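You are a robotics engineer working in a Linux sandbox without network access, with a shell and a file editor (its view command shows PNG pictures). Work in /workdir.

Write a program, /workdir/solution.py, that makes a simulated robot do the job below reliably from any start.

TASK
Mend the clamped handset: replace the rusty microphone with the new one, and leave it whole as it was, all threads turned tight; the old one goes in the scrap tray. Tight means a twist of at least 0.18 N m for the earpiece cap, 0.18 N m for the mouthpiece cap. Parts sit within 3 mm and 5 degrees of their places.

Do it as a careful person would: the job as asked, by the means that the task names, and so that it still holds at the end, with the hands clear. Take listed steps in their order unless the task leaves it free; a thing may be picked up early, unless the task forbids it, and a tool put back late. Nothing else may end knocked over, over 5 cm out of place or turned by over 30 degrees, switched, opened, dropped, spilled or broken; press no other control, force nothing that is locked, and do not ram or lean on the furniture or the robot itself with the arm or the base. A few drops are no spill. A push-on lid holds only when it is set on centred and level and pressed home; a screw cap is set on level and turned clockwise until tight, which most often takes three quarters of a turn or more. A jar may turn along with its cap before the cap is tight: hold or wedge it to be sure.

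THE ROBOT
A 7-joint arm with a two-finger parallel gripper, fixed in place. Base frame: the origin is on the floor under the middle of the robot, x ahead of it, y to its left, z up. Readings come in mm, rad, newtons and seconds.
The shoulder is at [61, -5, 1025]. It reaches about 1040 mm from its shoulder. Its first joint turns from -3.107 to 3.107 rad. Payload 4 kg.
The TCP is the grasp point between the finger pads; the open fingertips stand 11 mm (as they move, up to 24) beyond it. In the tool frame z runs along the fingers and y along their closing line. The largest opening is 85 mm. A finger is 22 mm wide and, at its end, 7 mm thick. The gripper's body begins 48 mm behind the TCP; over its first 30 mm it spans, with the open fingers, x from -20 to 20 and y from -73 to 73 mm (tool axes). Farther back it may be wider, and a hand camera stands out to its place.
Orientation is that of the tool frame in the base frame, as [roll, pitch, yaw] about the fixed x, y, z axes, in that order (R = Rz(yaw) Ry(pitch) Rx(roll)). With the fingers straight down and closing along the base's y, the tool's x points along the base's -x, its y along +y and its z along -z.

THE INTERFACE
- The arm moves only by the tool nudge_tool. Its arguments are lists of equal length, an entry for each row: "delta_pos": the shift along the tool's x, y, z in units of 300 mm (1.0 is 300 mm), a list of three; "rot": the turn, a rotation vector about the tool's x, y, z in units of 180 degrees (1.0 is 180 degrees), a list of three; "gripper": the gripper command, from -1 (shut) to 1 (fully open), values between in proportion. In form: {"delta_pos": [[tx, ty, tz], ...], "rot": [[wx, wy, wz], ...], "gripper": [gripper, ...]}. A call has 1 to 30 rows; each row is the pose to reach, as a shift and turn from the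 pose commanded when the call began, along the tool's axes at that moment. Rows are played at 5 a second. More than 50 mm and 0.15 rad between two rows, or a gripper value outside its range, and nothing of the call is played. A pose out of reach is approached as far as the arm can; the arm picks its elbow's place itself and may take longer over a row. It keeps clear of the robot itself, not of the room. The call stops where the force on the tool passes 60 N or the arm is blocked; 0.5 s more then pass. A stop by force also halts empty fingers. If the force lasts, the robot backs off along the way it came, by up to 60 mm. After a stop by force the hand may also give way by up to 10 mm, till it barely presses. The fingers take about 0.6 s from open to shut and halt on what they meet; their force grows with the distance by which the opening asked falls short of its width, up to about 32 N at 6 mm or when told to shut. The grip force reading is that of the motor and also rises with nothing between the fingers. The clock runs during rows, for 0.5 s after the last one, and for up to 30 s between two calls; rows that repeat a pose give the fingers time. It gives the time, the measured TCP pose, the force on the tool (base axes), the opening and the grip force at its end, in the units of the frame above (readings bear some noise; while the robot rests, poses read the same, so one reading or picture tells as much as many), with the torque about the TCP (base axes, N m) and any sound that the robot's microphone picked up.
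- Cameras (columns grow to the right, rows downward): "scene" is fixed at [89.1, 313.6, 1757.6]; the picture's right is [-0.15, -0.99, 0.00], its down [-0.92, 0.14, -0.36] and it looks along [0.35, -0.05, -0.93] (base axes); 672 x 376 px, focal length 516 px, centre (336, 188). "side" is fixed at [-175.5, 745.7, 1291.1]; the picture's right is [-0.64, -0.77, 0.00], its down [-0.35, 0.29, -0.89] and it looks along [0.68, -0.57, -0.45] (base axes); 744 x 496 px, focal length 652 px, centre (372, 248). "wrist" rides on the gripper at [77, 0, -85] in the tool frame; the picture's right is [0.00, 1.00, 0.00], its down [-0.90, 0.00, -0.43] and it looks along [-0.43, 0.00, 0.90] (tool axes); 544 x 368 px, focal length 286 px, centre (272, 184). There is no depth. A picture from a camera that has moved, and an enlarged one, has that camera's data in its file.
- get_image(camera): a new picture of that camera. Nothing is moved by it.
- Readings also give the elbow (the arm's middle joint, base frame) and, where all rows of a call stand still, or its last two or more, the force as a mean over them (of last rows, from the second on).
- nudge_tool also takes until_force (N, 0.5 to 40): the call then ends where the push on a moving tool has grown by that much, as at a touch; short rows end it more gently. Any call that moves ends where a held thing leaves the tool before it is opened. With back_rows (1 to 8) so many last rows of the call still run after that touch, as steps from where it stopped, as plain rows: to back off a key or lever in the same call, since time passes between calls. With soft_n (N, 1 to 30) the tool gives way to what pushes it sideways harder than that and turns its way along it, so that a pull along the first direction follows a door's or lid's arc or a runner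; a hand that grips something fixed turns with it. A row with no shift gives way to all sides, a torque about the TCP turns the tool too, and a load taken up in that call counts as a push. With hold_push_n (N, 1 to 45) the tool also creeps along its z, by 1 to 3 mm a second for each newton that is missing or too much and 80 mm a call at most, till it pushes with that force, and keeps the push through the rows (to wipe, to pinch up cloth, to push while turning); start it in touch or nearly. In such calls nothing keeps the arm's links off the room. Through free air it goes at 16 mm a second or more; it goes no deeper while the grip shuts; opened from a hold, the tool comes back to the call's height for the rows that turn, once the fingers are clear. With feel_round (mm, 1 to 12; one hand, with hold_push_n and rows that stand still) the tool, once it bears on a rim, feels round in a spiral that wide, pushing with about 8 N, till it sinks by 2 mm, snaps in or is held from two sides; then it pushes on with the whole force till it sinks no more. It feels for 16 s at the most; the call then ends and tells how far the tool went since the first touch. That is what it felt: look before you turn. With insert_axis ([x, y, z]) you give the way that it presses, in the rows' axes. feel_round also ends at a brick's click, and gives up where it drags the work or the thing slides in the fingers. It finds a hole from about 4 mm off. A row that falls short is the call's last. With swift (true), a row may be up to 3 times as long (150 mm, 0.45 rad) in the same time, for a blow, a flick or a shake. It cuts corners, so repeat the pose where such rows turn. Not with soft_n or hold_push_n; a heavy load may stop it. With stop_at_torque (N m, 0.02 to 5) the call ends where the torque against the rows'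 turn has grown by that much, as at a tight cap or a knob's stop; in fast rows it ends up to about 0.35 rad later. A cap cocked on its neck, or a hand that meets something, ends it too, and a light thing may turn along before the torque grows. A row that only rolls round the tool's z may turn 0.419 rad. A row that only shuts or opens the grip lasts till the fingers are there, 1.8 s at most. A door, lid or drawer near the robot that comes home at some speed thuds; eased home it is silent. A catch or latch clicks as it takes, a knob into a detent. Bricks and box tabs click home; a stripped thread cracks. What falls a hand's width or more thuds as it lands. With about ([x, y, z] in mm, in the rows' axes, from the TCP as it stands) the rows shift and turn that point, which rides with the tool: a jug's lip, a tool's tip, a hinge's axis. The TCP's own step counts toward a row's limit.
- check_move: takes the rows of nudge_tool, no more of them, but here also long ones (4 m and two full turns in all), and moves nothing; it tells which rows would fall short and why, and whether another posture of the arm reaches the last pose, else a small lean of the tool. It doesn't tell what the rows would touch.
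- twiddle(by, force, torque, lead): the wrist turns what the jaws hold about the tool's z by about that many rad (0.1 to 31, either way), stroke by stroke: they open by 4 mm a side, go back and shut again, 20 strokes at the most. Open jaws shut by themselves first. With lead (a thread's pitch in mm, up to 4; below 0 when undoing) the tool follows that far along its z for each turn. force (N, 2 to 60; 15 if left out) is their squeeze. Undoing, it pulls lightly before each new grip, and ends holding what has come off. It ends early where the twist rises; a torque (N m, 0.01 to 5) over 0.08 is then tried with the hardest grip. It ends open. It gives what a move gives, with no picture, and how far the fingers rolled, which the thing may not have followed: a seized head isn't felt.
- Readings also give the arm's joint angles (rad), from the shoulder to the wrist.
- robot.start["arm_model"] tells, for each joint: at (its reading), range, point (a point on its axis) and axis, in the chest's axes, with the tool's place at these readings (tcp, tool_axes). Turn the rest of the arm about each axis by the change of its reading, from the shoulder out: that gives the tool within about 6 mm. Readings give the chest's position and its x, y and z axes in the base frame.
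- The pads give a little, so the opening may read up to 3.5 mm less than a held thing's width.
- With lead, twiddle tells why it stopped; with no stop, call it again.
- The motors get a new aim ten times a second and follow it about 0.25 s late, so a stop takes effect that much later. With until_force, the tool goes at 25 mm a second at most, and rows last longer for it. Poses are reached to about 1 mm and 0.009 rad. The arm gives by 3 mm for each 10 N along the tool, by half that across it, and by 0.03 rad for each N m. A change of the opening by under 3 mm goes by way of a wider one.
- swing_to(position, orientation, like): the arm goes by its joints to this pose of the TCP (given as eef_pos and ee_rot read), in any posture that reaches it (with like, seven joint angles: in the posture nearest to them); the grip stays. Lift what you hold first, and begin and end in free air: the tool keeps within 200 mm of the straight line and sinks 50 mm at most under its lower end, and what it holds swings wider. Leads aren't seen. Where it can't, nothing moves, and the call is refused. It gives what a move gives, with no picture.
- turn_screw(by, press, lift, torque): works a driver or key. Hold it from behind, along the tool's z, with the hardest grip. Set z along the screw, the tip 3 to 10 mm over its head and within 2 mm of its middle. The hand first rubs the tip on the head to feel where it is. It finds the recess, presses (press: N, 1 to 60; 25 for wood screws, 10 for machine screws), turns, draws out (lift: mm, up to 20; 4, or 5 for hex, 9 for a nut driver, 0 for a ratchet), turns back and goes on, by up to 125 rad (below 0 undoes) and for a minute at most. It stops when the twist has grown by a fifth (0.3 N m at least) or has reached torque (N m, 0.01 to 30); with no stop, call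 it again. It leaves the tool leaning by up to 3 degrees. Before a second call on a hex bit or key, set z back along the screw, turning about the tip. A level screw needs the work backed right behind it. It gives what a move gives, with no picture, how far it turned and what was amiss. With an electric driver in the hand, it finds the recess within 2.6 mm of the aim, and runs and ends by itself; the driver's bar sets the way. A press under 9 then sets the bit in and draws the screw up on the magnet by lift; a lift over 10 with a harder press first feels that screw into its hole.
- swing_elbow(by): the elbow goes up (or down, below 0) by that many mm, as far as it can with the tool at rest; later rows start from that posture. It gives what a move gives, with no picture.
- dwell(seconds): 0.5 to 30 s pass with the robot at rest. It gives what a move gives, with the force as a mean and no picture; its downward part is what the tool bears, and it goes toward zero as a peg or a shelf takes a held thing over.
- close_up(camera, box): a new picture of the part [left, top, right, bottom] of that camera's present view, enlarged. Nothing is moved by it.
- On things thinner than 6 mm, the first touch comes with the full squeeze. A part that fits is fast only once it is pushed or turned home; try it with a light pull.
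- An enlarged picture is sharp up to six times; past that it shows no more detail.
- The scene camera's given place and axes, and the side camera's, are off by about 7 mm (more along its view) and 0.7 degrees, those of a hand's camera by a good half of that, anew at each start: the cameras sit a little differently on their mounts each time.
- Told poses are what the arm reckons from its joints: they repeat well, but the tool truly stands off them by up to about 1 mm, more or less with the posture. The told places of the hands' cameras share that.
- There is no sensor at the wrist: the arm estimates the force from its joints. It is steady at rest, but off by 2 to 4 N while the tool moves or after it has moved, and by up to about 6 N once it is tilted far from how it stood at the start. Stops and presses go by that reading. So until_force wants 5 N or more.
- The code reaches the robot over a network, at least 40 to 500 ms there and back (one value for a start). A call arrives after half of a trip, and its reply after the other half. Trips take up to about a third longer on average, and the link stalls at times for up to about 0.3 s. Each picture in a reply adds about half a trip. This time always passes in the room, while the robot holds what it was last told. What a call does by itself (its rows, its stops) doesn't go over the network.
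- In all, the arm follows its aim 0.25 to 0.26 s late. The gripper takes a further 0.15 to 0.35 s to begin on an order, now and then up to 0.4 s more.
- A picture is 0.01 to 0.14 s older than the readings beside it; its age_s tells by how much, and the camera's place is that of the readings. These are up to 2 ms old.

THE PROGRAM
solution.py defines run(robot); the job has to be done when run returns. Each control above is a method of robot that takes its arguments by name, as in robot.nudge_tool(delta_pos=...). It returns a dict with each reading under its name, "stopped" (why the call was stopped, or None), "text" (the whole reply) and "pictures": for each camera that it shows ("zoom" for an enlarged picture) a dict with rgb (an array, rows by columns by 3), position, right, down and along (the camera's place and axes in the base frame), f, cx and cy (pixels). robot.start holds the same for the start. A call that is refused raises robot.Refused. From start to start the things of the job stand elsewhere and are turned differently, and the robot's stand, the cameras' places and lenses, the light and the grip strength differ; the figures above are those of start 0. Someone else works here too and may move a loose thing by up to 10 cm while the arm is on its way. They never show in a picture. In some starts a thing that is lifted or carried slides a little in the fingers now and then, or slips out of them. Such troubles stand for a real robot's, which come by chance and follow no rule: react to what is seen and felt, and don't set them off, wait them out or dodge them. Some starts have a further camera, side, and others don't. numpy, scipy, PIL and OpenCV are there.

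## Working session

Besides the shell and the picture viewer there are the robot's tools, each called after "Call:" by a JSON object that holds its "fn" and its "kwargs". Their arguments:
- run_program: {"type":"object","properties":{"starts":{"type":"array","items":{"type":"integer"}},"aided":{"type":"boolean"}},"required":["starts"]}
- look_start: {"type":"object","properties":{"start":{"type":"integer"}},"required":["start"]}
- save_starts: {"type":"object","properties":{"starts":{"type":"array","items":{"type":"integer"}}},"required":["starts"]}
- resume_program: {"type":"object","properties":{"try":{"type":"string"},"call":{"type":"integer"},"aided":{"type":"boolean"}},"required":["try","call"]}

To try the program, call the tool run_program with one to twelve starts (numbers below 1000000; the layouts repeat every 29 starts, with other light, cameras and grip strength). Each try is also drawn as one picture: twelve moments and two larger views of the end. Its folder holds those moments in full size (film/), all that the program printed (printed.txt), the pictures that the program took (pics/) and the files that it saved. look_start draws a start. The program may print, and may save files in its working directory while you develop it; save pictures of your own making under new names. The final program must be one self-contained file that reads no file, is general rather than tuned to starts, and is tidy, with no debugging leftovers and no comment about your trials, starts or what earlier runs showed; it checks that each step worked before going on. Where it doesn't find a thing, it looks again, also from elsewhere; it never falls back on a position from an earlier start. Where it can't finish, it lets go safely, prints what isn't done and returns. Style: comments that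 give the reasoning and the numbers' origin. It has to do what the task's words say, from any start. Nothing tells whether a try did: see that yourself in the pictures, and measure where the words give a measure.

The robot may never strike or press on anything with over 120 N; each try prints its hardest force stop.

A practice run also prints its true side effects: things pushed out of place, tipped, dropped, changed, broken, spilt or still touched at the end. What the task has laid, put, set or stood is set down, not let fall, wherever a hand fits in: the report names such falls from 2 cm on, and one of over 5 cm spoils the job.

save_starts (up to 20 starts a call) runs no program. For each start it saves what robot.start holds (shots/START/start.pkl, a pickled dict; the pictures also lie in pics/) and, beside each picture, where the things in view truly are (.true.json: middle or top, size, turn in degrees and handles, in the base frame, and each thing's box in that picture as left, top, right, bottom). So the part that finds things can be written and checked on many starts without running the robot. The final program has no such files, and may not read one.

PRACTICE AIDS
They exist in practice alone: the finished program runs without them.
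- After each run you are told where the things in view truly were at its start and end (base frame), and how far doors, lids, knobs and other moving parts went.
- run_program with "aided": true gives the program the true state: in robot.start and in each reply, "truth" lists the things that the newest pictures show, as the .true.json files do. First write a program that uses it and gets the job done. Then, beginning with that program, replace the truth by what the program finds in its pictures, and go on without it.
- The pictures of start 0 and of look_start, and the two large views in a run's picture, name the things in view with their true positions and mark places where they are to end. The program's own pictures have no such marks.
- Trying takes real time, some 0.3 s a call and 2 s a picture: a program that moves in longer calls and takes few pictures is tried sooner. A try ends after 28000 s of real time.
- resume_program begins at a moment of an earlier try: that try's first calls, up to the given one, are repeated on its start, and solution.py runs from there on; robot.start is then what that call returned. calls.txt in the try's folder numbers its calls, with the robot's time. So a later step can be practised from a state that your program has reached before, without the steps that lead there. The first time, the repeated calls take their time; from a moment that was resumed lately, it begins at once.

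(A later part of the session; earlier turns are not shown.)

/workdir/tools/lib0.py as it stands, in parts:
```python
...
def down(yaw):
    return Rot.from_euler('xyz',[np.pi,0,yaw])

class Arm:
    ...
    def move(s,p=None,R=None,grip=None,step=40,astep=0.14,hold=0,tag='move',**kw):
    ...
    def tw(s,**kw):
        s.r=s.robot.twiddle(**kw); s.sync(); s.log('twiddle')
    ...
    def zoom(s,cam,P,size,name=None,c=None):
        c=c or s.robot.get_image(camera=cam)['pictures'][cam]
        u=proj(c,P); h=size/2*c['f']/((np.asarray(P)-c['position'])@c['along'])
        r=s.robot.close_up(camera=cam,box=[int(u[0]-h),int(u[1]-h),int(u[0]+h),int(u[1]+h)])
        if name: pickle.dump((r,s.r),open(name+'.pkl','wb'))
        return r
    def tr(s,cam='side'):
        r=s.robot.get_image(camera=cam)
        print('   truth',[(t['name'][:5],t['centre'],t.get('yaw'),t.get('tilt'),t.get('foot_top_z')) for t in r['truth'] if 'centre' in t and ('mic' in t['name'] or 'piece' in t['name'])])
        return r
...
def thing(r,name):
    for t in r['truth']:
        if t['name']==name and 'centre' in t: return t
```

View /workdir/v/a.png

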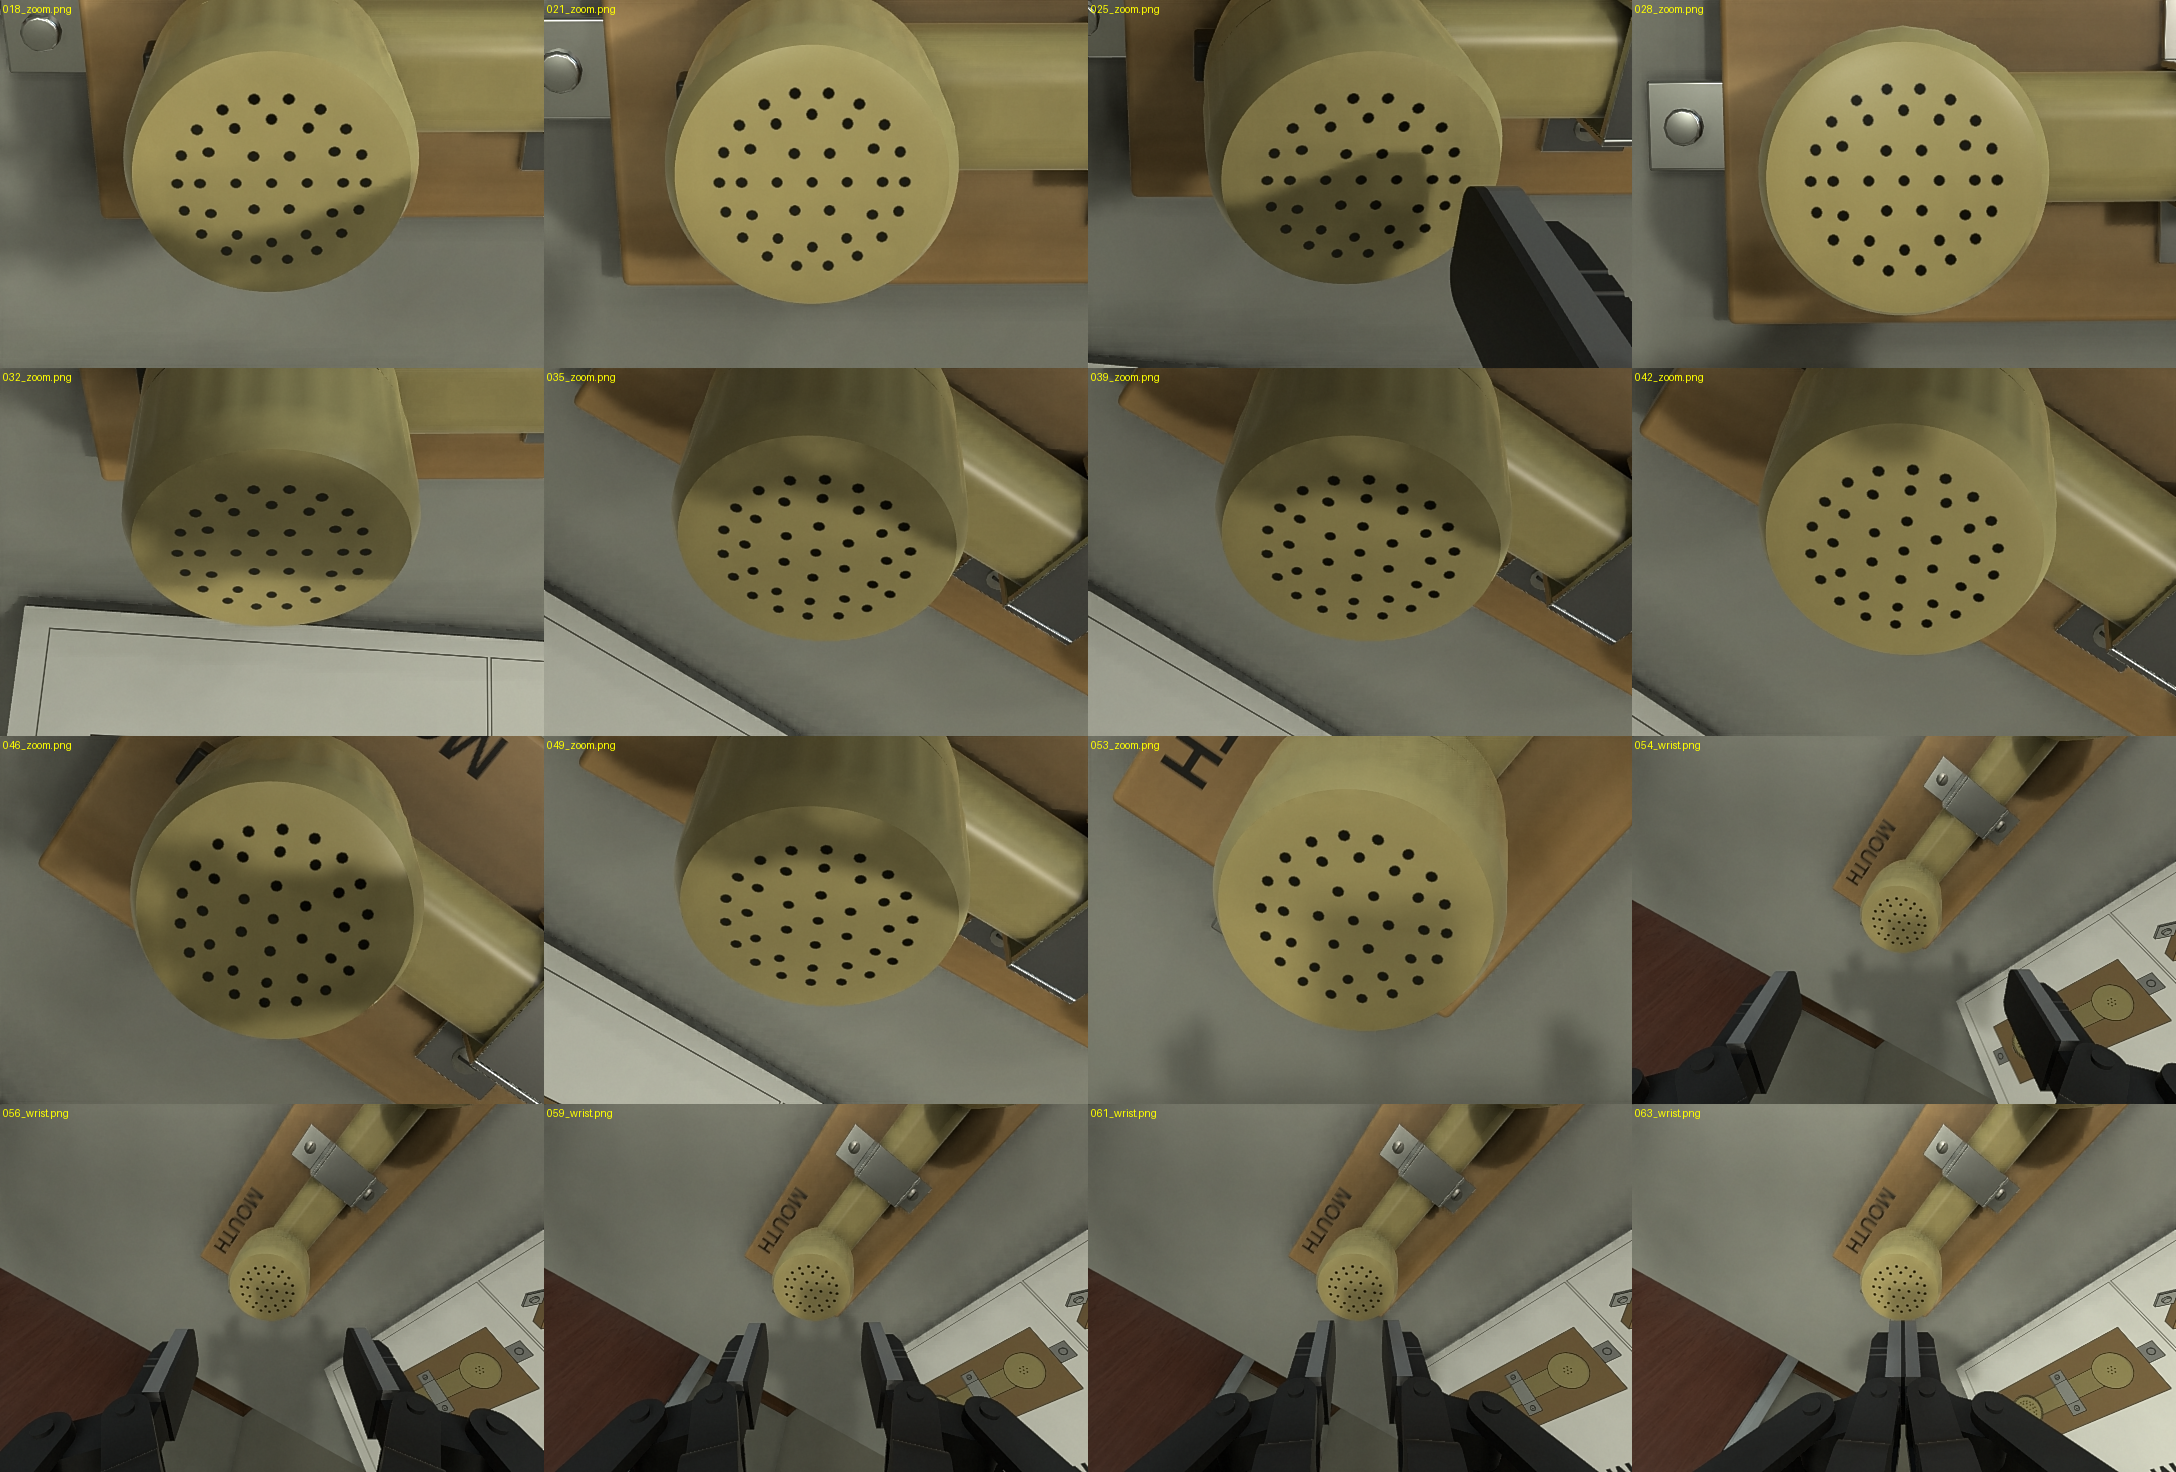

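```bash
cd /workdir; cat > tools/cal.py <<'E'
import numpy as np, cv2, pickle, glob, sys
from scipy.spatial.transform import Rotation as Rot
from scipy.optimize import least_squares
def dots(rgb,r):
    g=cv2.GaussianBlur(rgb.astype(np.float32).mean(2),(0,0),max(.6,r/5))
    k=int(3.5*r)|1
    bg=cv2.morphologyEx(g,cv2.MORPH_CLOSE,cv2.getStructuringElement(cv2.MORPH_ELLIPSE,(k,k)))
    d=1-g/np.maximum(bg,1)
    n,lab,st,_=cv2.connectedComponentsWithStats((d>0.35).astype(np.uint8))
    out=[]
    for i in range(1,n):
        x,y,w,h,a=st[i]
        if not .25*np.pi*r*r<a<2.5*np.pi*r*r or max(w,h)>3.5*r: continue
        m=lab[y:y+h,x:x+w]==i; W=(d[y:y+h,x:x+w]-.35).clip(0,.3)*m
        yy,xx=np.mgrid[y:y+h,x:x+w]
        out.append([(W*xx).sum()/W.sum()+.5,(W*yy).sum()/W.sum()+.5,a])
    return np.array(out)
def pat(rs):
    P=[[0,0]]
    for r,n in zip(rs,(6,12,18)):
        P+=[[r*np.cos(2*np.pi*i/n),r*np.sin(2*np.pi*i/n)] for i in range(n)]
    return np.array(P)
def plane(c,uv,z):
    d=c['along']+((uv[:,0:1]-c['cx'])*c['right']+(uv[:,1:2]-c['cy'])*c['down'])/c['f']
    return c['position']+d*((z-c['position'][2])/d[:,2:3])
if __name__=='__main__':
  for run,m in (('006_start0',[513,237]),('006_start2',[513,308]),('006_start9',[513,237])):
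    obs=[]
    for f in sorted(glob.glob(f'runs/{run}/cal*.pkl')):
        r,rd=pickle.load(open(f,'rb')); c=r['pictures']['zoom']
        D=dots(c['rgb'],5.5)
        Q=plane(c,D[:,:2],817)[:,:2]
        ctr=Q[np.argmin(np.linalg.norm(Q-np.median(Q[np.linalg.norm(Q-m,axis=1)<22],0),axis=1))]
        P=pat([6,12,16])@np.array([[.7071,-.7071],[.7071,.7071]])+ctr
        dd=np.linalg.norm(P[:,None]-Q[None],axis=2); j=dd.argmin(1); ok=dd.min(1)<1.5
        Rt=Rot.from_euler('xyz',rd['ee_rot']); C=np.c_[c['right'],c['down'],c['along']]
        print(ok.sum(),np.round(ctr-m,2),np.round(Rt.inv().apply(c['position']-rd['eef_pos']),2),np.round((Rt.inv()*Rot.from_matrix(C)).as_euler('xyz'),4), 'dia',np.round(2*np.sqrt(np.median(D[j[ok],2])/np.pi)/c['f']*np.linalg.norm(c['position']-[*m,817]),2))
        obs.append((c,np.where(ok)[0],D[j[ok],:2]))
    def res(x,free=True):
        P=pat(x[10:13] if free else [6,12,16]); P=np.c_[P,np.zeros(len(P))]
        W=Rot.from_rotvec([0,0,x[9]]).apply(P)+x[6:9]
        o=[]
        for c,i,uv in obs:
            C=np.c_[c['right'],c['down'],c['along']]
            q=Rot.from_rotvec(x[3:6]).inv().apply((W[i]-c['position'])@C-x[:3])
            o.append(((np.c_[c['cx']+c['f']*q[:,0]/q[:,2],c['cy']+c['f']*q[:,1]/q[:,2]]-uv)*q[:,2:3]/c['f']))
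        return o
    for free in (True,False):
        s=least_squares(lambda x:np.concatenate(res(x,free)).ravel(),[0,0,0,0,0,0,*m,817,-np.pi/4,6,12,16])
        print(run,np.round(s.x[:3],2),np.round(np.degrees(s.x[3:6]),2),np.round(s.x[6:9],2),np.round(np.degrees(s.x[9]),2),np.round(s.x[10:],3),'rms',np.sqrt(np.mean(s.fun**2)))
    print([tuple(np.round(o.mean(0),2).tolist()) for o in res(s.x,False)], [round(float(o.std(0).mean()),3) for o in res(s.x,False)])
E
python3 tools/cal.py
```

```text
37 [ 0.52 -1.12] [ 77.11   0.13 -84.85] [-4.4540e-01  1.5000e-03  1.5698e+00] dia 1.79
37 [ 0.33 -1.25] [ 77.18   0.2  -84.45] [-0.445   0.0016  1.5699] dia 1.88
37 [ 0.77 -1.4 ] [ 77.04   0.34 -84.65] [-4.4520e-01  1.5000e-03  1.5698e+00] dia 1.8
37 [ 0.42 -0.96] [ 76.98   0.2  -85.  ] [-0.4443  0.0023  1.5705] dia 1.93
37 [ 0.57 -0.86] [ 7.686e+01  8.000e-02 -8.458e+01] [-4.4400e-01  1.5000e-03  1.5706e+00] dia 1.45
34 [-0.26  1.16] [ 76.58   0.56 -85.1 ] [-4.462e-01  2.000e-04  1.571e+00] dia 1.67
37 [-2.29  0.48] [ 76.86  -0.22 -85.4 ] [-4.4510e-01 -1.1000e-03  1.5699e+00] dia 1.76
37 [-2.21  0.56] [ 76.79  -0.25 -84.7 ] [-4.452e-01 -7.000e-04  1.570e+00] dia 1.79
12 [-6.58  4.89] [ 76.68  -0.33 -84.39] [-0.4469 -0.0019  1.5708] dia 1.92
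37 [-2.07  0.16] [ 76.76   0.16 -84.44] [-4.4490e-01 -1.5000e-03  1.5697e+00] dia 1.46
37 [0.16 1.05] [ 77.     0.14 -84.5 ] [-4.4570e-01  9.0000e-04  1.5702e+00] dia 1.77
006_start0 [ 2.5  -0.72  0.13] [-0.13 -0.26  0.03] [511.95 236.81 816.94] -44.93 [ 5.928 12.109 15.92 ] rms 0.7632930511093193
006_start0 [ 2.48 -0.78  0.01] [-0.16 -0.25  0.03] [511.94 236.82 816.94] -44.92 [ 6. 12. 16.] rms 0.7654334179790343
[(-0.06, -0.03), (0.2, -0.07), (0.3, 0.04), (-0.24, -0.1), (-0.21, -0.08), (-0.3, 0.0), (-0.49, 0.01), (-0.27, -0.07), (5.67, 0.06), (-0.86, 0.03), (0.07, 0.26)] [0.046, 0.075, 0.05, 0.056, 0.043, 0.055, 0.059, 0.07, 0.159, 0.049, 0.067]
37 [ 0.4  -2.58] [ 77.    -0.23 -84.9 ] [-4.4430e-01 -1.2000e-03  1.5715e+00] dia 1.88
37 [ 0.49 -3.33] [ 76.93  -0.3  -84.6 ] [-4.4420e-01 -8.0000e-04  1.5714e+00] dia 1.94
37 [ 0.1  -2.22] [ 77.    -0.23 -84.9 ] [-4.4500e-01 -7.0000e-04  1.5713e+00] dia 1.92
37 [ 0.97 -2.65] [ 76.85  -0.71 -84.64] [-4.448e-01  2.000e-04  1.572e+00] dia 2.02
37 [ 0.85 -2.71] [ 76.51  -0.38 -84.99] [-4.4580e-01 -1.2000e-03  1.5713e+00] dia 1.52
37 [ 1.64 -1.15] [ 7.655e+01 -4.000e-02 -8.519e+01] [-0.4431 -0.0018  1.5725] dia 1.75
37 [ 1.64 -1.13] [ 76.7   -0.31 -85.  ] [-4.4350e-01 -5.0000e-04  1.5709e+00] dia 1.74
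37 [ 1.89 -1.78] [ 76.94  -0.21 -84.56] [-0.4444 -0.0016  1.5713] dia 1.83
37 [ 1.83 -1.36] [ 77.07  -0.22 -84.6 ] [-0.4435 -0.0023  1.5725] dia 1.87
37 [ 1.95 -1.76] [ 76.72  -0.27 -84.75] [-4.4380e-01 -4.0000e-04  1.5727e+00] dia 1.59
37 [-1.59 -3.34] [ 76.55  -0.16 -84.81] [-4.4600e-01 -8.0000e-04  1.5721e+00] dia 1.89
006_start2 [2.63 0.66 3.24] [ 0.05 -0.08  0.79] [512.36 307.13 817.06] -45.94 [ 6.088 12.225 16.143] rms 0.12242979189044464
006_start2 [2.8  1.12 4.18] [ 0.2  -0.14  0.8 ] [512.33 307.09 817.09] -45.97 [ 6. 12. 16.] rms 0.14280480978608806
[(-0.36, 0.24), (-0.09, 0.17), (0.19, -0.02), (0.08, -0.09), (0.03, 0.02), (-0.09, 0.01), (-0.07, -0.01), (0.06, 0.0), (0.08, -0.12), (0.17, -0.04), (-0.01, -0.15)] [0.06, 0.084, 0.041, 0.061, 0.048, 0.047, 0.047, 0.072, 0.066, 0.053, 0.073]
37 [-0.17 -0.59] [ 7.703e+01  5.000e-02 -8.475e+01] [-4.4540e-01  1.3000e-03  1.5703e+00] dia 1.84
37 [ 0.02 -1.24] [ 77.17  -0.23 -84.55] [-4.4540e-01  1.4000e-03  1.5704e+00] dia 1.93
37 [-0.68 -0.59] [ 7.703e+01  5.000e-02 -8.465e+01] [-4.4550e-01  1.2000e-03  1.5703e+00] dia 1.88
37 [-0.28 -0.7 ] [ 77.28  -0.13 -84.8 ] [-4.4570e-01  3.0000e-04  1.5692e+00] dia 2.0
37 [-0.05 -0.74] [ 77.03  -0.46 -84.64] [-4.4490e-01  1.1000e-03  1.5708e+00] dia 1.49
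37 [ 0.05 -0.15] [ 76.74   0.45 -85.15] [-0.4452 -0.0024  1.5703] dia 1.7
37 [ 0.06 -0.13] [ 76.79   0.2  -84.95] [-4.4530e-01 -1.0000e-04  1.5694e+00] dia 1.71
37 [ 0.44 -0.66] [ 76.68  -0.12 -85.1 ] [-4.4400e-01 -1.0000e-04  1.5692e+00] dia 1.81
37 [-0.   -0.48] [ 77.32   0.12 -84.46] [-4.4700e-01  3.0000e-04  1.5697e+00] dia 1.93
37 [ 0.11 -0.07] [ 77.26   0.23 -84.97] [-4.4370e-01  1.0000e-03  1.5712e+00] dia 1.68
37 [-0.69 -1.23] [ 77.02  -0.73 -84.7 ] [-4.4480e-01  7.0000e-04  1.5692e+00] dia 1.85
006_start9 [0.36 0.32 1.34] [0.01 0.14 0.64] [512.44 236.67 817.37] -45.26 [ 6.093 12.238 16.16 ] rms 0.06180306941416634
006_start9 [0.53 0.8  2.43] [0.18 0.08 0.66] [512.41 236.63 817.31] -45.3 [ 6. 12. 16.] rms 0.09918457141363751
[(-0.12, -0.06), (-0.03, -0.03), (0.23, 0.03), (-0.11, 0.01), (0.08, 0.1), (-0.03, -0.05), (-0.03, -0.07), (0.08, 0.06), (-0.04, 0.07), (0.01, -0.06), (-0.02, 0.0)] [0.055, 0.083, 0.041, 0.058, 0.047, 0.05, 0.05, 0.075, 0.066, 0.055, 0.075]
```

```bash
cd /workdir; cat > /tmp/body.py <<'E'
def tz(a,n=6):
    T=[]
    for i in range(n):
        r=a.robot.dwell(seconds=0.5); T.append(r['torque'][2])
    return np.mean(T),np.std(T)
def run(robot):
    a=Arm(robot)
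    m=np.array([512.2,236.8,817.])
    yaw=np.pi*1.75
    a.move(m+[0,0,120],down(yaw))
    a.move(m+[0,0,30],down(yaw))
    a.move(m+[0,0,-2],down(yaw),step=15,hold=1)
    print('free',tz(a))
    for s in (-1,1,-1):
        yaw+=s*0.1
        a.move(R=down(yaw),hold=1); print('free',s,tz(a))
    a.move(grip=-1,hold=3,tag='grip')
    print('grip',tz(a))
    y0=a.r['ee_rot'][2]
    for k in range(22):
        yaw-=0.02 if k<8 else 0.06
        r=a.move(R=down(yaw),hold=1,tag='t')
        t=tz(a,4)
        th=thing(robot.get_image(camera='wrist'),'mouthpiece cap')
        print('   STEP',k,'hand %.1f'%np.degrees(r['ee_rot'][2]-y0),'cap',th['yaw'],th['centre'],'T %.2f %.2f'%t)
    a.move(grip=1,hold=3)
    a.move(m+[0,0,60])
E
cat tools/lib0.py /tmp/body.py > solution.py
```

```text
(no output)
```

Call:
{"fn": "run_program", "kwargs": {"starts": [0], "aided": true}}

```text
start 0: the program ran to its end; ended at 187 s after 171 calls; force stops 0; side effects: none; picture: runs/007_start0/film.png
truly, at the start (base frame, mm): new microphone middle [462.0, 10.0, 749.0], turned 10.0 degrees; earpiece cap middle [407.0, 343.0, 802.0], turned -45.0 degrees; mouthpiece cap middle [513.0, 237.0, 803.0], turned -45.0 degrees; scrap tray top [315.0, 212.0, 744.0], turned 118.0 degrees
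truly, at the end (base frame, mm): new microphone middle [462.0, 10.0, 749.0], turned 10.0 degrees; earpiece cap middle [407.0, 343.0, 802.0], turned -45.0 degrees; mouthpiece cap middle [513.0, 237.0, 803.0], turned -58.0 degrees; scrap tray top [315.0, 212.0, 744.0], turned 118.0 degrees; scrap tray middle [315.0, 212.0, 755.0], turned -62.0 degrees; handset leaflet middle [645.0, 569.0, 873.0], turned -46.0 degrees
w -1.262 F [0.1, -0.3, -0.5] T [-0.14, -0.47, 0.61] w 51.6 g 29.7 j7 -1.58  
   STEP 11 hand -21.6 cap -55.0 [513.0, 237.0, 803.0] T 0.33 0.09
t t 122.5 p [512.5, 236.8, 814.6] e [ 0.3  0.  -0.4] [ 3  2 26] yaw -1.319 F [1.4, 0.4, 0.5] T [0.01, 0.23, 0.86] w 51.9 g 30.8 j7 -1.627  
   STEP 12 hand -24.9 cap -56.0 [513.0, 237.0, 803.0] T 0.28 0.15
t t 129.4 p [512.6, 236.6, 814.4] e [ 0.4 -0.2 -0.6] [ 3  1 10] yaw -1.395 F [0.3, -0.2, -0.8] T [-0.11, 0.04, 0.54] w 51.9 g 31.6 j7 -1.688  
   STEP 13 hand -29.2 cap -56.0 [513.0, 237.0, 803.0] T 0.18 0.08
t t 135.5 p [512.5, 237.6, 815.4] e [0.3 0.8 0.4] [ 2  2 18] yaw -1.447 F [-2.6, 0.5, -1.1] T [-0.09, -0.75, 0.63] w 52.5 g 32.0 j7 -1.73  
   STEP 14 hand -32.2 cap -57.0 [513.0, 237.0, 803.0] T 0.26 0.09
t t 141.6 p [512.6, 236.6, 815.8] e [ 0.4 -0.2  0.8] [ 2  1 14] yaw -1.511 F [-1.5, -1.1, 0.2] T [-0.17, -0.55, 0.49] w 52.5 g 31.9 j7 -1.78  
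   STEP 15 hand -35.9 cap -57.0 [513.0, 237.0, 803.0] T 0.10 0.05
t t 147.7 p [512.5, 237.4, 815.1] e [0.3 0.6 0.1] [ 2  2 18] yaw -1.567 F [1.9, 0.2, 0.3] T [0.07, 0.19, 0.47] w 52.5 g 31.4 j7 -1.827  
   STEP 16 hand -39.1 cap -57.0 [513.0, 237.0, 803.0] T 0.10 0.19
t t 153.9 p [512.6, 236.1, 815.8] e [ 0.4 -0.7  0.8] [ 2 -1 11] yaw -1.634 F [-0.5, 0.0, 0.5] T [-0.16, 0.12, 0.48] w 51.9 g 30.9 j7 -1.88  
   STEP 17 hand -42.9 cap -57.0 [513.0, 237.0, 803.0] T -0.04 0.18
t t 159.9 p [512.8, 237.1, 815.5] e [0.6 0.3 0.5] [ 2  1 19] yaw -1.686 F [-0.7, 0.6, 0.8] T [-0.06, 0.11, 0.49] w 51.6 g 31.0 j7 -1.922  
   STEP 18 hand -45.9 cap -57.0 [513.0, 237.0, 803.0] T -0.20 0.22
t t 166.0 p [512.9, 237.3, 815.4] e [0.7 0.5 0.4] [ 2 -1 18] yaw -1.747 F [1.5, 2.7, 0.8] T [-0.22, 0.02, 0.69] w 51.9 g 29.9 j7 -1.97  
   STEP 19 hand -49.4 cap -57.0 [513.0, 237.0, 803.0] T -0.02 0.14
t t 172.2 p [512.9, 237.2, 815.0] e [0.7 0.4 0. ] [ 0  2 24] yaw -1.801 F [-0.1, 1.9, -0.1] T [-0.35, -0.62, 0.72] w 51.9 g 29.4 j7 -2.016  
   STEP 20 hand -52.5 cap -57.0 [513.0, 237.0, 803.0] T 0.05 0.18
t t 178.3 p [513.0, 237.5, 815.4] e [0.8 0.7 0.4] [ 1  1 28] yaw -1.857 F [-0.6, 2.0, -0.6] T [-0.42, -0.71, 0.75] w 51.9 g 30.5 j7 -2.059  
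   STEP 21 hand -55.7 cap -58.0 [513.0, 237.0, 803.0] T 0.39 0.19
move t 186.0 p [512.7, 236.4, 814.8] e [ 0.5 -0.4 -0.2] [ 0  2 -5] yaw -1.89 F [-0.56, 0.05, 0.08] T [-0.02, -0.1, 0.01] w 85.3 g 0.1 j7 -2.086  
move t 187.1 p [512.4, 236.6, 877.1] e [ 0.2 -0.2  0.1] [ 2 -1 -5] yaw -1.89 F [-1.4, -0.8, -0.4] T [0.05, -0.27, -0.05] w 85.3 g 0.0 j7 -2.121
```

```bash
cd /workdir; d=$(ls -d runs/* | tail -1); grep -E 'STEP|free|grip|sound|crack' $d/printed.txt | cut -c1-250
```

```text
free (np.float64(-0.006666666666666665), np.float64(0.0268741924943285))
free -1 (np.float64(-0.01), np.float64(0.03214550253664318))
free 1 (np.float64(-0.03), np.float64(0.01914854215512676))
free -1 (np.float64(-0.03333333333333333), np.float64(0.023570226039551584))
grip t 40.7 p [512.5, 236.5, 815.7] e [ 0.3 -0.3  0.7] [1 2 0] yaw -0.885 F [-2.12, 1.56, 1.27] T [-0.41, 0.25, -0.08] w 51.9 g 32.0 j7 -1.283  
grip (np.float64(-0.03666666666666667), np.float64(0.06018490028422596))
   STEP 0 hand -0.9 cap -46.0 [513.0, 237.0, 803.0] T -0.03 0.08
   STEP 1 hand -2.0 cap -46.0 [513.0, 237.0, 803.0] T 0.02 0.03
   STEP 2 hand -3.2 cap -46.0 [513.0, 237.0, 803.0] T 0.01 0.06
   STEP 3 hand -4.4 cap -47.0 [513.0, 237.0, 803.0] T -0.05 0.05
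   STEP 4 hand -5.5 cap -47.0 [513.0, 237.0, 803.0] T -0.03 0.06
   STEP 5 hand -6.7 cap -47.0 [513.0, 237.0, 803.0] T -0.03 0.06
   STEP 6 hand -8.0 cap -47.0 [513.0, 237.0, 803.0] T -0.06 0.12
   STEP 7 hand -8.9 cap -47.0 [513.0, 237.0, 803.0] T 0.07 0.04
   STEP 8 hand -12.2 cap -50.0 [513.0, 237.0, 803.0] T 0.03 0.05
   STEP 9 hand -15.1 cap -52.0 [513.0, 237.0, 803.0] T 0.15 0.07
   STEP 10 hand -18.1 cap -54.0 [513.0, 237.0, 803.0] T 0.32 0.07
   STEP 11 hand -21.6 cap -55.0 [513.0, 237.0, 803.0] T 0.33 0.09
   STEP 12 hand -24.9 cap -56.0 [513.0, 237.0, 803.0] T 0.28 0.15
   STEP 13 hand -29.2 cap -56.0 [513.0, 237.0, 803.0] T 0.18 0.08
   STEP 14 hand -32.2 cap -57.0 [513.0, 237.0, 803.0] T 0.26 0.09
   STEP 15 hand -35.9 cap -57.0 [513.0, 237.0, 803.0] T 0.10 0.05
   STEP 16 hand -39.1 cap -57.0 [513.0, 237.0, 803.0] T 0.10 0.19
   STEP 17 hand -42.9 cap -57.0 [513.0, 237.0, 803.0] T -0.04 0.18
   STEP 18 hand -45.9 cap -57.0 [513.0, 237.0, 803.0] T -0.20 0.22
   STEP 19 hand -49.4 cap -57.0 [513.0, 237.0, 803.0] T -0.02 0.14
   STEP 20 hand -52.5 cap -57.0 [513.0, 237.0, 803.0] T 0.05 0.18
   STEP 21 hand -55.7 cap -58.0 [513.0, 237.0, 803.0] T 0.39 0.19
```

```bash
cd /workdir; d=runs/007_start0; grep -E '^t t' $d/printed.txt | sed -e 's/p \[[^]]*\]//' | cut -c1-150
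```

```text
t t 49.0  e [ 0.4 -0.3  0.6] [1 2 5] yaw -0.9 F [0.1, 2.4, 0.6] T [-0.5, 0.01, 0.04] w 51.9 g 31.7 j7 -1.295  
t t 55.0  e [ 0.3 -0.2  0.4] [-5  1  5] yaw -0.92 F [0.1, 1.9, 0.2] T [-0.41, -0.02, 0.12] w 51.9 g 30.8 j7 -1.316  
t t 61.3  e [ 0.4 -0.3  0.2] [-5 -2  4] yaw -0.941 F [-3.8, -0.6, 1.2] T [0.23, -0.78, 0.04] w 51.9 g 31.0 j7 -1.333  
t t 67.4  e [ 0.6 -0.4 -0.1] [-3  0  3] yaw -0.962 F [-2.5, -1.2, 1.6] T [0.08, -0.18, 0.19] w 51.9 g 30.6 j7 -1.347  
t t 73.5  e [ 0.7 -0.5 -0.4] [-3  0  4] yaw -0.981 F [0.1, 1.3, 1.5] T [-0.61, -0.07, 0.2] w 51.6 g 30.1 j7 -1.363  
t t 79.7  e [ 0.7 -0.6 -0.7] [-3  0  3] yaw -1.002 F [2.4, 0.1, -0.5] T [-0.59, 0.0, 0.28] w 51.6 g 30.6 j7 -1.377  
t t 85.8  e [ 0.6 -0.5 -0.6] [-5 -1  1] yaw -1.024 F [-0.2, -0.4, 0.4] T [-0.56, 0.17, -0.19] w 51.3 g 29.7 j7 -1.398  
t t 92.0  e [ 0.6 -0.5 -0.6] [-4 -2  4] yaw -1.041 F [-2.9, -1.9, 1.7] T [0.08, -0.81, 0.25] w 51.3 g 28.4 j7 -1.41  
t t 98.0  e [ 0.6 -0.5 -0.9] [-3  1  7] yaw -1.098 F [2.0, 0.4, 0.5] T [-0.59, 0.37, 0.23] w 51.3 g 28.4 j7 -1.454  
t t 104.2  e [ 0.6 -0.5 -0.5] [-6  4 17] yaw -1.148 F [-1.4, -3.2, 0.8] T [-0.6, 0.41, 0.38] w 51.6 g 28.7 j7 -1.494  
t t 110.3  e [ 0.6 -0.4 -0.6] [-3  4 24] yaw -1.201 F [0.3, -3.6, 1.1] T [-0.28, 0.01, 0.65] w 51.6 g 28.1 j7 -1.536  
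t t 116.4  e [ 0.3  0.2 -0.9] [ 2  4 23] yaw -1.262 F [0.1, -0.3, -0.5] T [-0.14, -0.47, 0.61] w 51.6 g 29.7 j7 -1.58  
t t 122.5  e [ 0.3  0.  -0.4] [ 3  2 26] yaw -1.319 F [1.4, 0.4, 0.5] T [0.01, 0.23, 0.86] w 51.9 g 30.8 j7 -1.627  
t t 129.4  e [ 0.4 -0.2 -0.6] [ 3  1 10] yaw -1.395 F [0.3, -0.2, -0.8] T [-0.11, 0.04, 0.54] w 51.9 g 31.6 j7 -1.688  
t t 135.5  e [0.3 0.8 0.4] [ 2  2 18] yaw -1.447 F [-2.6, 0.5, -1.1] T [-0.09, -0.75, 0.63] w 52.5 g 32.0 j7 -1.73  
t t 141.6  e [ 0.4 -0.2  0.8] [ 2  1 14] yaw -1.511 F [-1.5, -1.1, 0.2] T [-0.17, -0.55, 0.49] w 52.5 g 31.9 j7 -1.78  
t t 147.7  e [0.3 0.6 0.1] [ 2  2 18] yaw -1.567 F [1.9, 0.2, 0.3] T [0.07, 0.19, 0.47] w 52.5 g 31.4 j7 -1.827  
t t 153.9  e [ 0.4 -0.7  0.8] [ 2 -1 11] yaw -1.634 F [-0.5, 0.0, 0.5] T [-0.16, 0.12, 0.48] w 51.9 g 30.9 j7 -1.88  
t t 159.9  e [0.6 0.3 0.5] [ 2  1 19] yaw -1.686 F [-0.7, 0.6, 0.8] T [-0.06, 0.11, 0.49] w 51.6 g 31.0 j7 -1.922  
t t 166.0  e [0.7 0.5 0.4] [ 2 -1 18] yaw -1.747 F [1.5, 2.7, 0.8] T [-0.22, 0.02, 0.69] w 51.9 g 29.9 j7 -1.97  
t t 172.2  e [0.7 0.4 0. ] [ 0  2 24] yaw -1.801 F [-0.1, 1.9, -0.1] T [-0.35, -0.62, 0.72] w 51.9 g 29.4 j7 -2.016  
t t 178.3  e [0.8 0.7 0.4] [ 1  1 28] yaw -1.857 F [-0.6, 2.0, -0.6] T [-0.42, -0.71, 0.75] w 51.9 g 30.5 j7 -2.059  
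```

```bash
cd /workdir; cat > /tmp/body.py <<'E'
def run(robot):
    a=Arm(robot); a.grip=0.5
    m=np.array([512.3,236.8,0.])
    yaw=np.pi*0.75
    R=down(yaw)
    def go(p,**k):
        a.move(p,R,hold=1,**k)
        e=np.array(p)-a.p
        if np.abs(e).max()>0.4: a.move(a.cp+e,hold=1,tag='fix')
    go(m+[0,0,860],grip=0.4)
    a.zoom('wrist',m+[0,0,805],70)
    go(m+[0,0,826],step=15)
    a.move(grip=-1,hold=2,tag='grip'); a.tr()
    a.zoom('wrist',m+[0,0,805],70); a.zoom('side',m+[0,0,805],90)
    a.move(m+[0,0,860],step=10); a.tr()
    a.zoom('wrist',m+[0,0,805],70); a.zoom('side',m+[0,0,805],90)
    a.move([315,212,860],R); robot.get_image(camera='wrist')
    a.move([315,212,790],R)
    a.move([315,212,765],step=4,until_force=6,tag='set'); a.tr()
    a.move(grip=0.15,hold=2); a.tr()
    robot.get_image(camera='wrist')
    a.move([315,212,860],R)
    go(m+[0,0,860],grip=0.4)
    a.zoom('wrist',m+[0,0,800],70); a.zoom('side',m+[0,0,805],70)
    n=np.array([461.5,10,0])
    a.move(n+[0,0,860])
    go(n+[0,0,810]); a.zoom('wrist',n+[0,0,758],50,'mic0')
    go(n+[0,0,773],step=15)
    a.move(grip=-1,hold=2,tag='grip'); a.tr()
    a.zoom('wrist',n+[0,0,758],50,'mic1')
    a.move(n+[0,0,860],step=20)
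    a.move(m+[0,0,860])
    go(m+[0,0,838]); a.tr()
    a.zoom('wrist',m+[0,0,815],70,'mic2'); a.zoom('side',m+[0,0,805],70)
    a.move(m+[0,0,818],step=3,until_force=6,tag='insert'); a.tr()
    a.zoom('wrist',m+[0,0,805],70); a.zoom('side',m+[0,0,805],70)
    a.move(grip=0.3,hold=2); a.tr()
    a.move(m+[0,0,860],step=20,grip=0.3)
    a.zoom('wrist',m+[0,0,805],70,'mic3')
    c=np.array([569.3,139.8,0])
    go(c+[0,0,860],grip=1)
    go(c+[0,0,767],step=25)
    a.move(grip=-1,hold=2,tag='grip'); a.tr()
    a.move(c+[0,0,870],step=20)
    go(m+[0,0,870]); a.tr()
    go(m+[0,0,843],step=15); a.tr()
    a.move(m+[0,0,815],step=3,until_force=6,tag='set cap'); a.tr()
    a.zoom('side',m+[0,0,805],90)
    a.tw(by=20,lead=3,torque=0.35,force=15); a.tr()
    a.zoom('side',m+[0,0,805],90)
    a.move(m+[0,0,870],grip=1)
E
cat tools/lib0.py /tmp/body.py > solution.py
```

```text
(no output)
```

Call:
{"fn": "resume_program", "kwargs": {"try": "005_start0", "call": 20, "aided": true}}

```text
start 0: the program ran to its end; ended at 212 s after 84 calls; force stops 0; side effects: none; picture: runs/008_start0/film.png
truly, at the start (base frame, mm): new microphone middle [462.0, 10.0, 749.0], turned 10.0 degrees; earpiece cap middle [407.0, 343.0, 802.0], turned -45.0 degrees; mouthpiece cap middle [513.0, 237.0, 803.0], turned -45.0 degrees; scrap tray top [315.0, 212.0, 744.0], turned 118.0 degrees
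truly, at the end (base frame, mm): earpiece cap middle [407.0, 343.0, 802.0], turned -45.0 degrees; mouthpiece cap middle [513.0, 237.0, 803.0], turned 125.0 degrees; rusty microphone middle [315.0, 212.0, 753.0], turned -45.0 degrees; scrap tray top [315.0, 212.0, 744.0], turned 118.0 degrees; scrap tray middle [315.0, 212.0, 755.0], turned -62.0 degrees; handset leaflet middle [645.0, 569.0, 873.0], turned -46.0 degrees
1 -0.1] [ 3  0 -1] yaw 2.355 F [-1.6, 0.6, -0.8] T [-0.16, -0.33, -0.07] w 52.5 g 30.7 j7 1.686  
move t 144.1 p [512.7, 236.5, 869.8] e [ 0.4 -0.3 -0.2] [ 3  0 -1] yaw 2.355 F [-0.4, 0.6, 0.3] T [-0.22, -0.14, -0.02] w 52.5 g 31.3 j7 1.464  
fix t 145.2 p [512.9, 236.4, 869.7] e [ 1.  -0.7 -0.5] [ 1 -1 -1] yaw 2.355 F [-0.3, 0.9, 0.2] T [-0.32, -0.13, -0.03] w 52.5 g 31.3 j7 1.464  
   truth [('new m', [512.0, 237.0, 802.0], 10.0, 0, [793.0, 811.0]), ('earpi', [407.0, 343.0, 802.0], -45.0, 0, [790.0, 814.0]), ('mouth', [513.0, 237.0, 857.0], 135.0, 0, [843.0, 871.0]), ('rusty', [315.0, 212.0, 753.0], -45.0, 0, [744.0, 762.0])]
move t 146.7 p [512.7, 236.5, 843.0] e [ 0.4 -0.3  0. ] [ 3  0 -1] yaw 2.355 F [-1.7, 0.1, 0.1] T [-0.05, -0.25, 0.15] w 52.5 g 31.4 j7 1.443  
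fix t 147.8 p [512.7, 236.5, 843.3] e [ 0.8 -0.6  0.3] [ 1 -1 -1] yaw 2.355 F [-1.0, -0.1, 0.0] T [-0.06, -0.09, -0.01] w 52.5 g 31.2 j7 1.443  
   truth [('new m', [512.0, 237.0, 802.0], 10.0, 0, [793.0, 811.0]), ('earpi', [407.0, 343.0, 802.0], -45.0, 0, [790.0, 814.0]), ('mouth', [513.0, 237.0, 830.0], 135.0, 0, [816.0, 844.0]), ('rusty', [315.0, 212.0, 753.0], -45.0, 0, [744.0, 762.0])]
set cap t 150.7 p [512.6, 236.7, 822.2] e [ 0.3 -0.1  7.2] [ 0  0 -1] yaw 2.355 F [-0.9, -1.0, 2.2] T [-0.02, -0.2, 0.11] w 52.5 g 30.8 j7 1.428 stopped in row 9: the force on the tool changed by as much as was asked; the commanded pose now lies on the row's line, as far along as the tool got {'stopped in row 9': "the force on the tool changed by as much as was asked; the commanded pose now lies on the row's line, as far along as the tool got"}
   truth [('new m', [512.0, 237.0, 802.0], 10.0, 0, [793.0, 811.0]), ('earpi', [407.0, 343.0, 802.0], -45.0, 0, [790.0, 814.0]), ('mouth', [513.0, 237.0, 809.0], 135.0, 0, [796.0, 823.0]), ('rusty', [315.0, 212.0, 753.0], -45.0, 0, [744.0, 762.0])]
twiddle t 209.1 p [511.9, 236.5, 817.4] e [0. 0. 0.] [0 0 0] yaw -0.044 F [-2.11, 0.16, 1.27] T [-0.09, -0.4, -0.17] w 66.1 g 0.1 j7 -0.501 the twist at the wrist rose to the torque asked for {'fingers rolled': 12.374, 'strokes': 6}
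   truth [('new m', [512.0, 237.0, 802.0], 10.0, 0, [793.0, 811.0]), ('earpi', [407.0, 343.0, 802.0], -45.0, 0, [790.0, 814.0]), ('mouth', [513.0, 237.0, 803.0], 125.0, 0, [790.0, 817.0]), ('rusty', [315.0, 212.0, 753.0], -45.0, 0, [744.0, 762.0])]
move t 211.7 p [512.0, 237.7, 868.7] e [-0.3  0.9 -1.3] [-2  0  0] yaw -0.044 F [-2.7, 0.0, 0.3] T [-0.08, -0.57, -0.03] w 84.7 g 0.2 j7 -0.504
```

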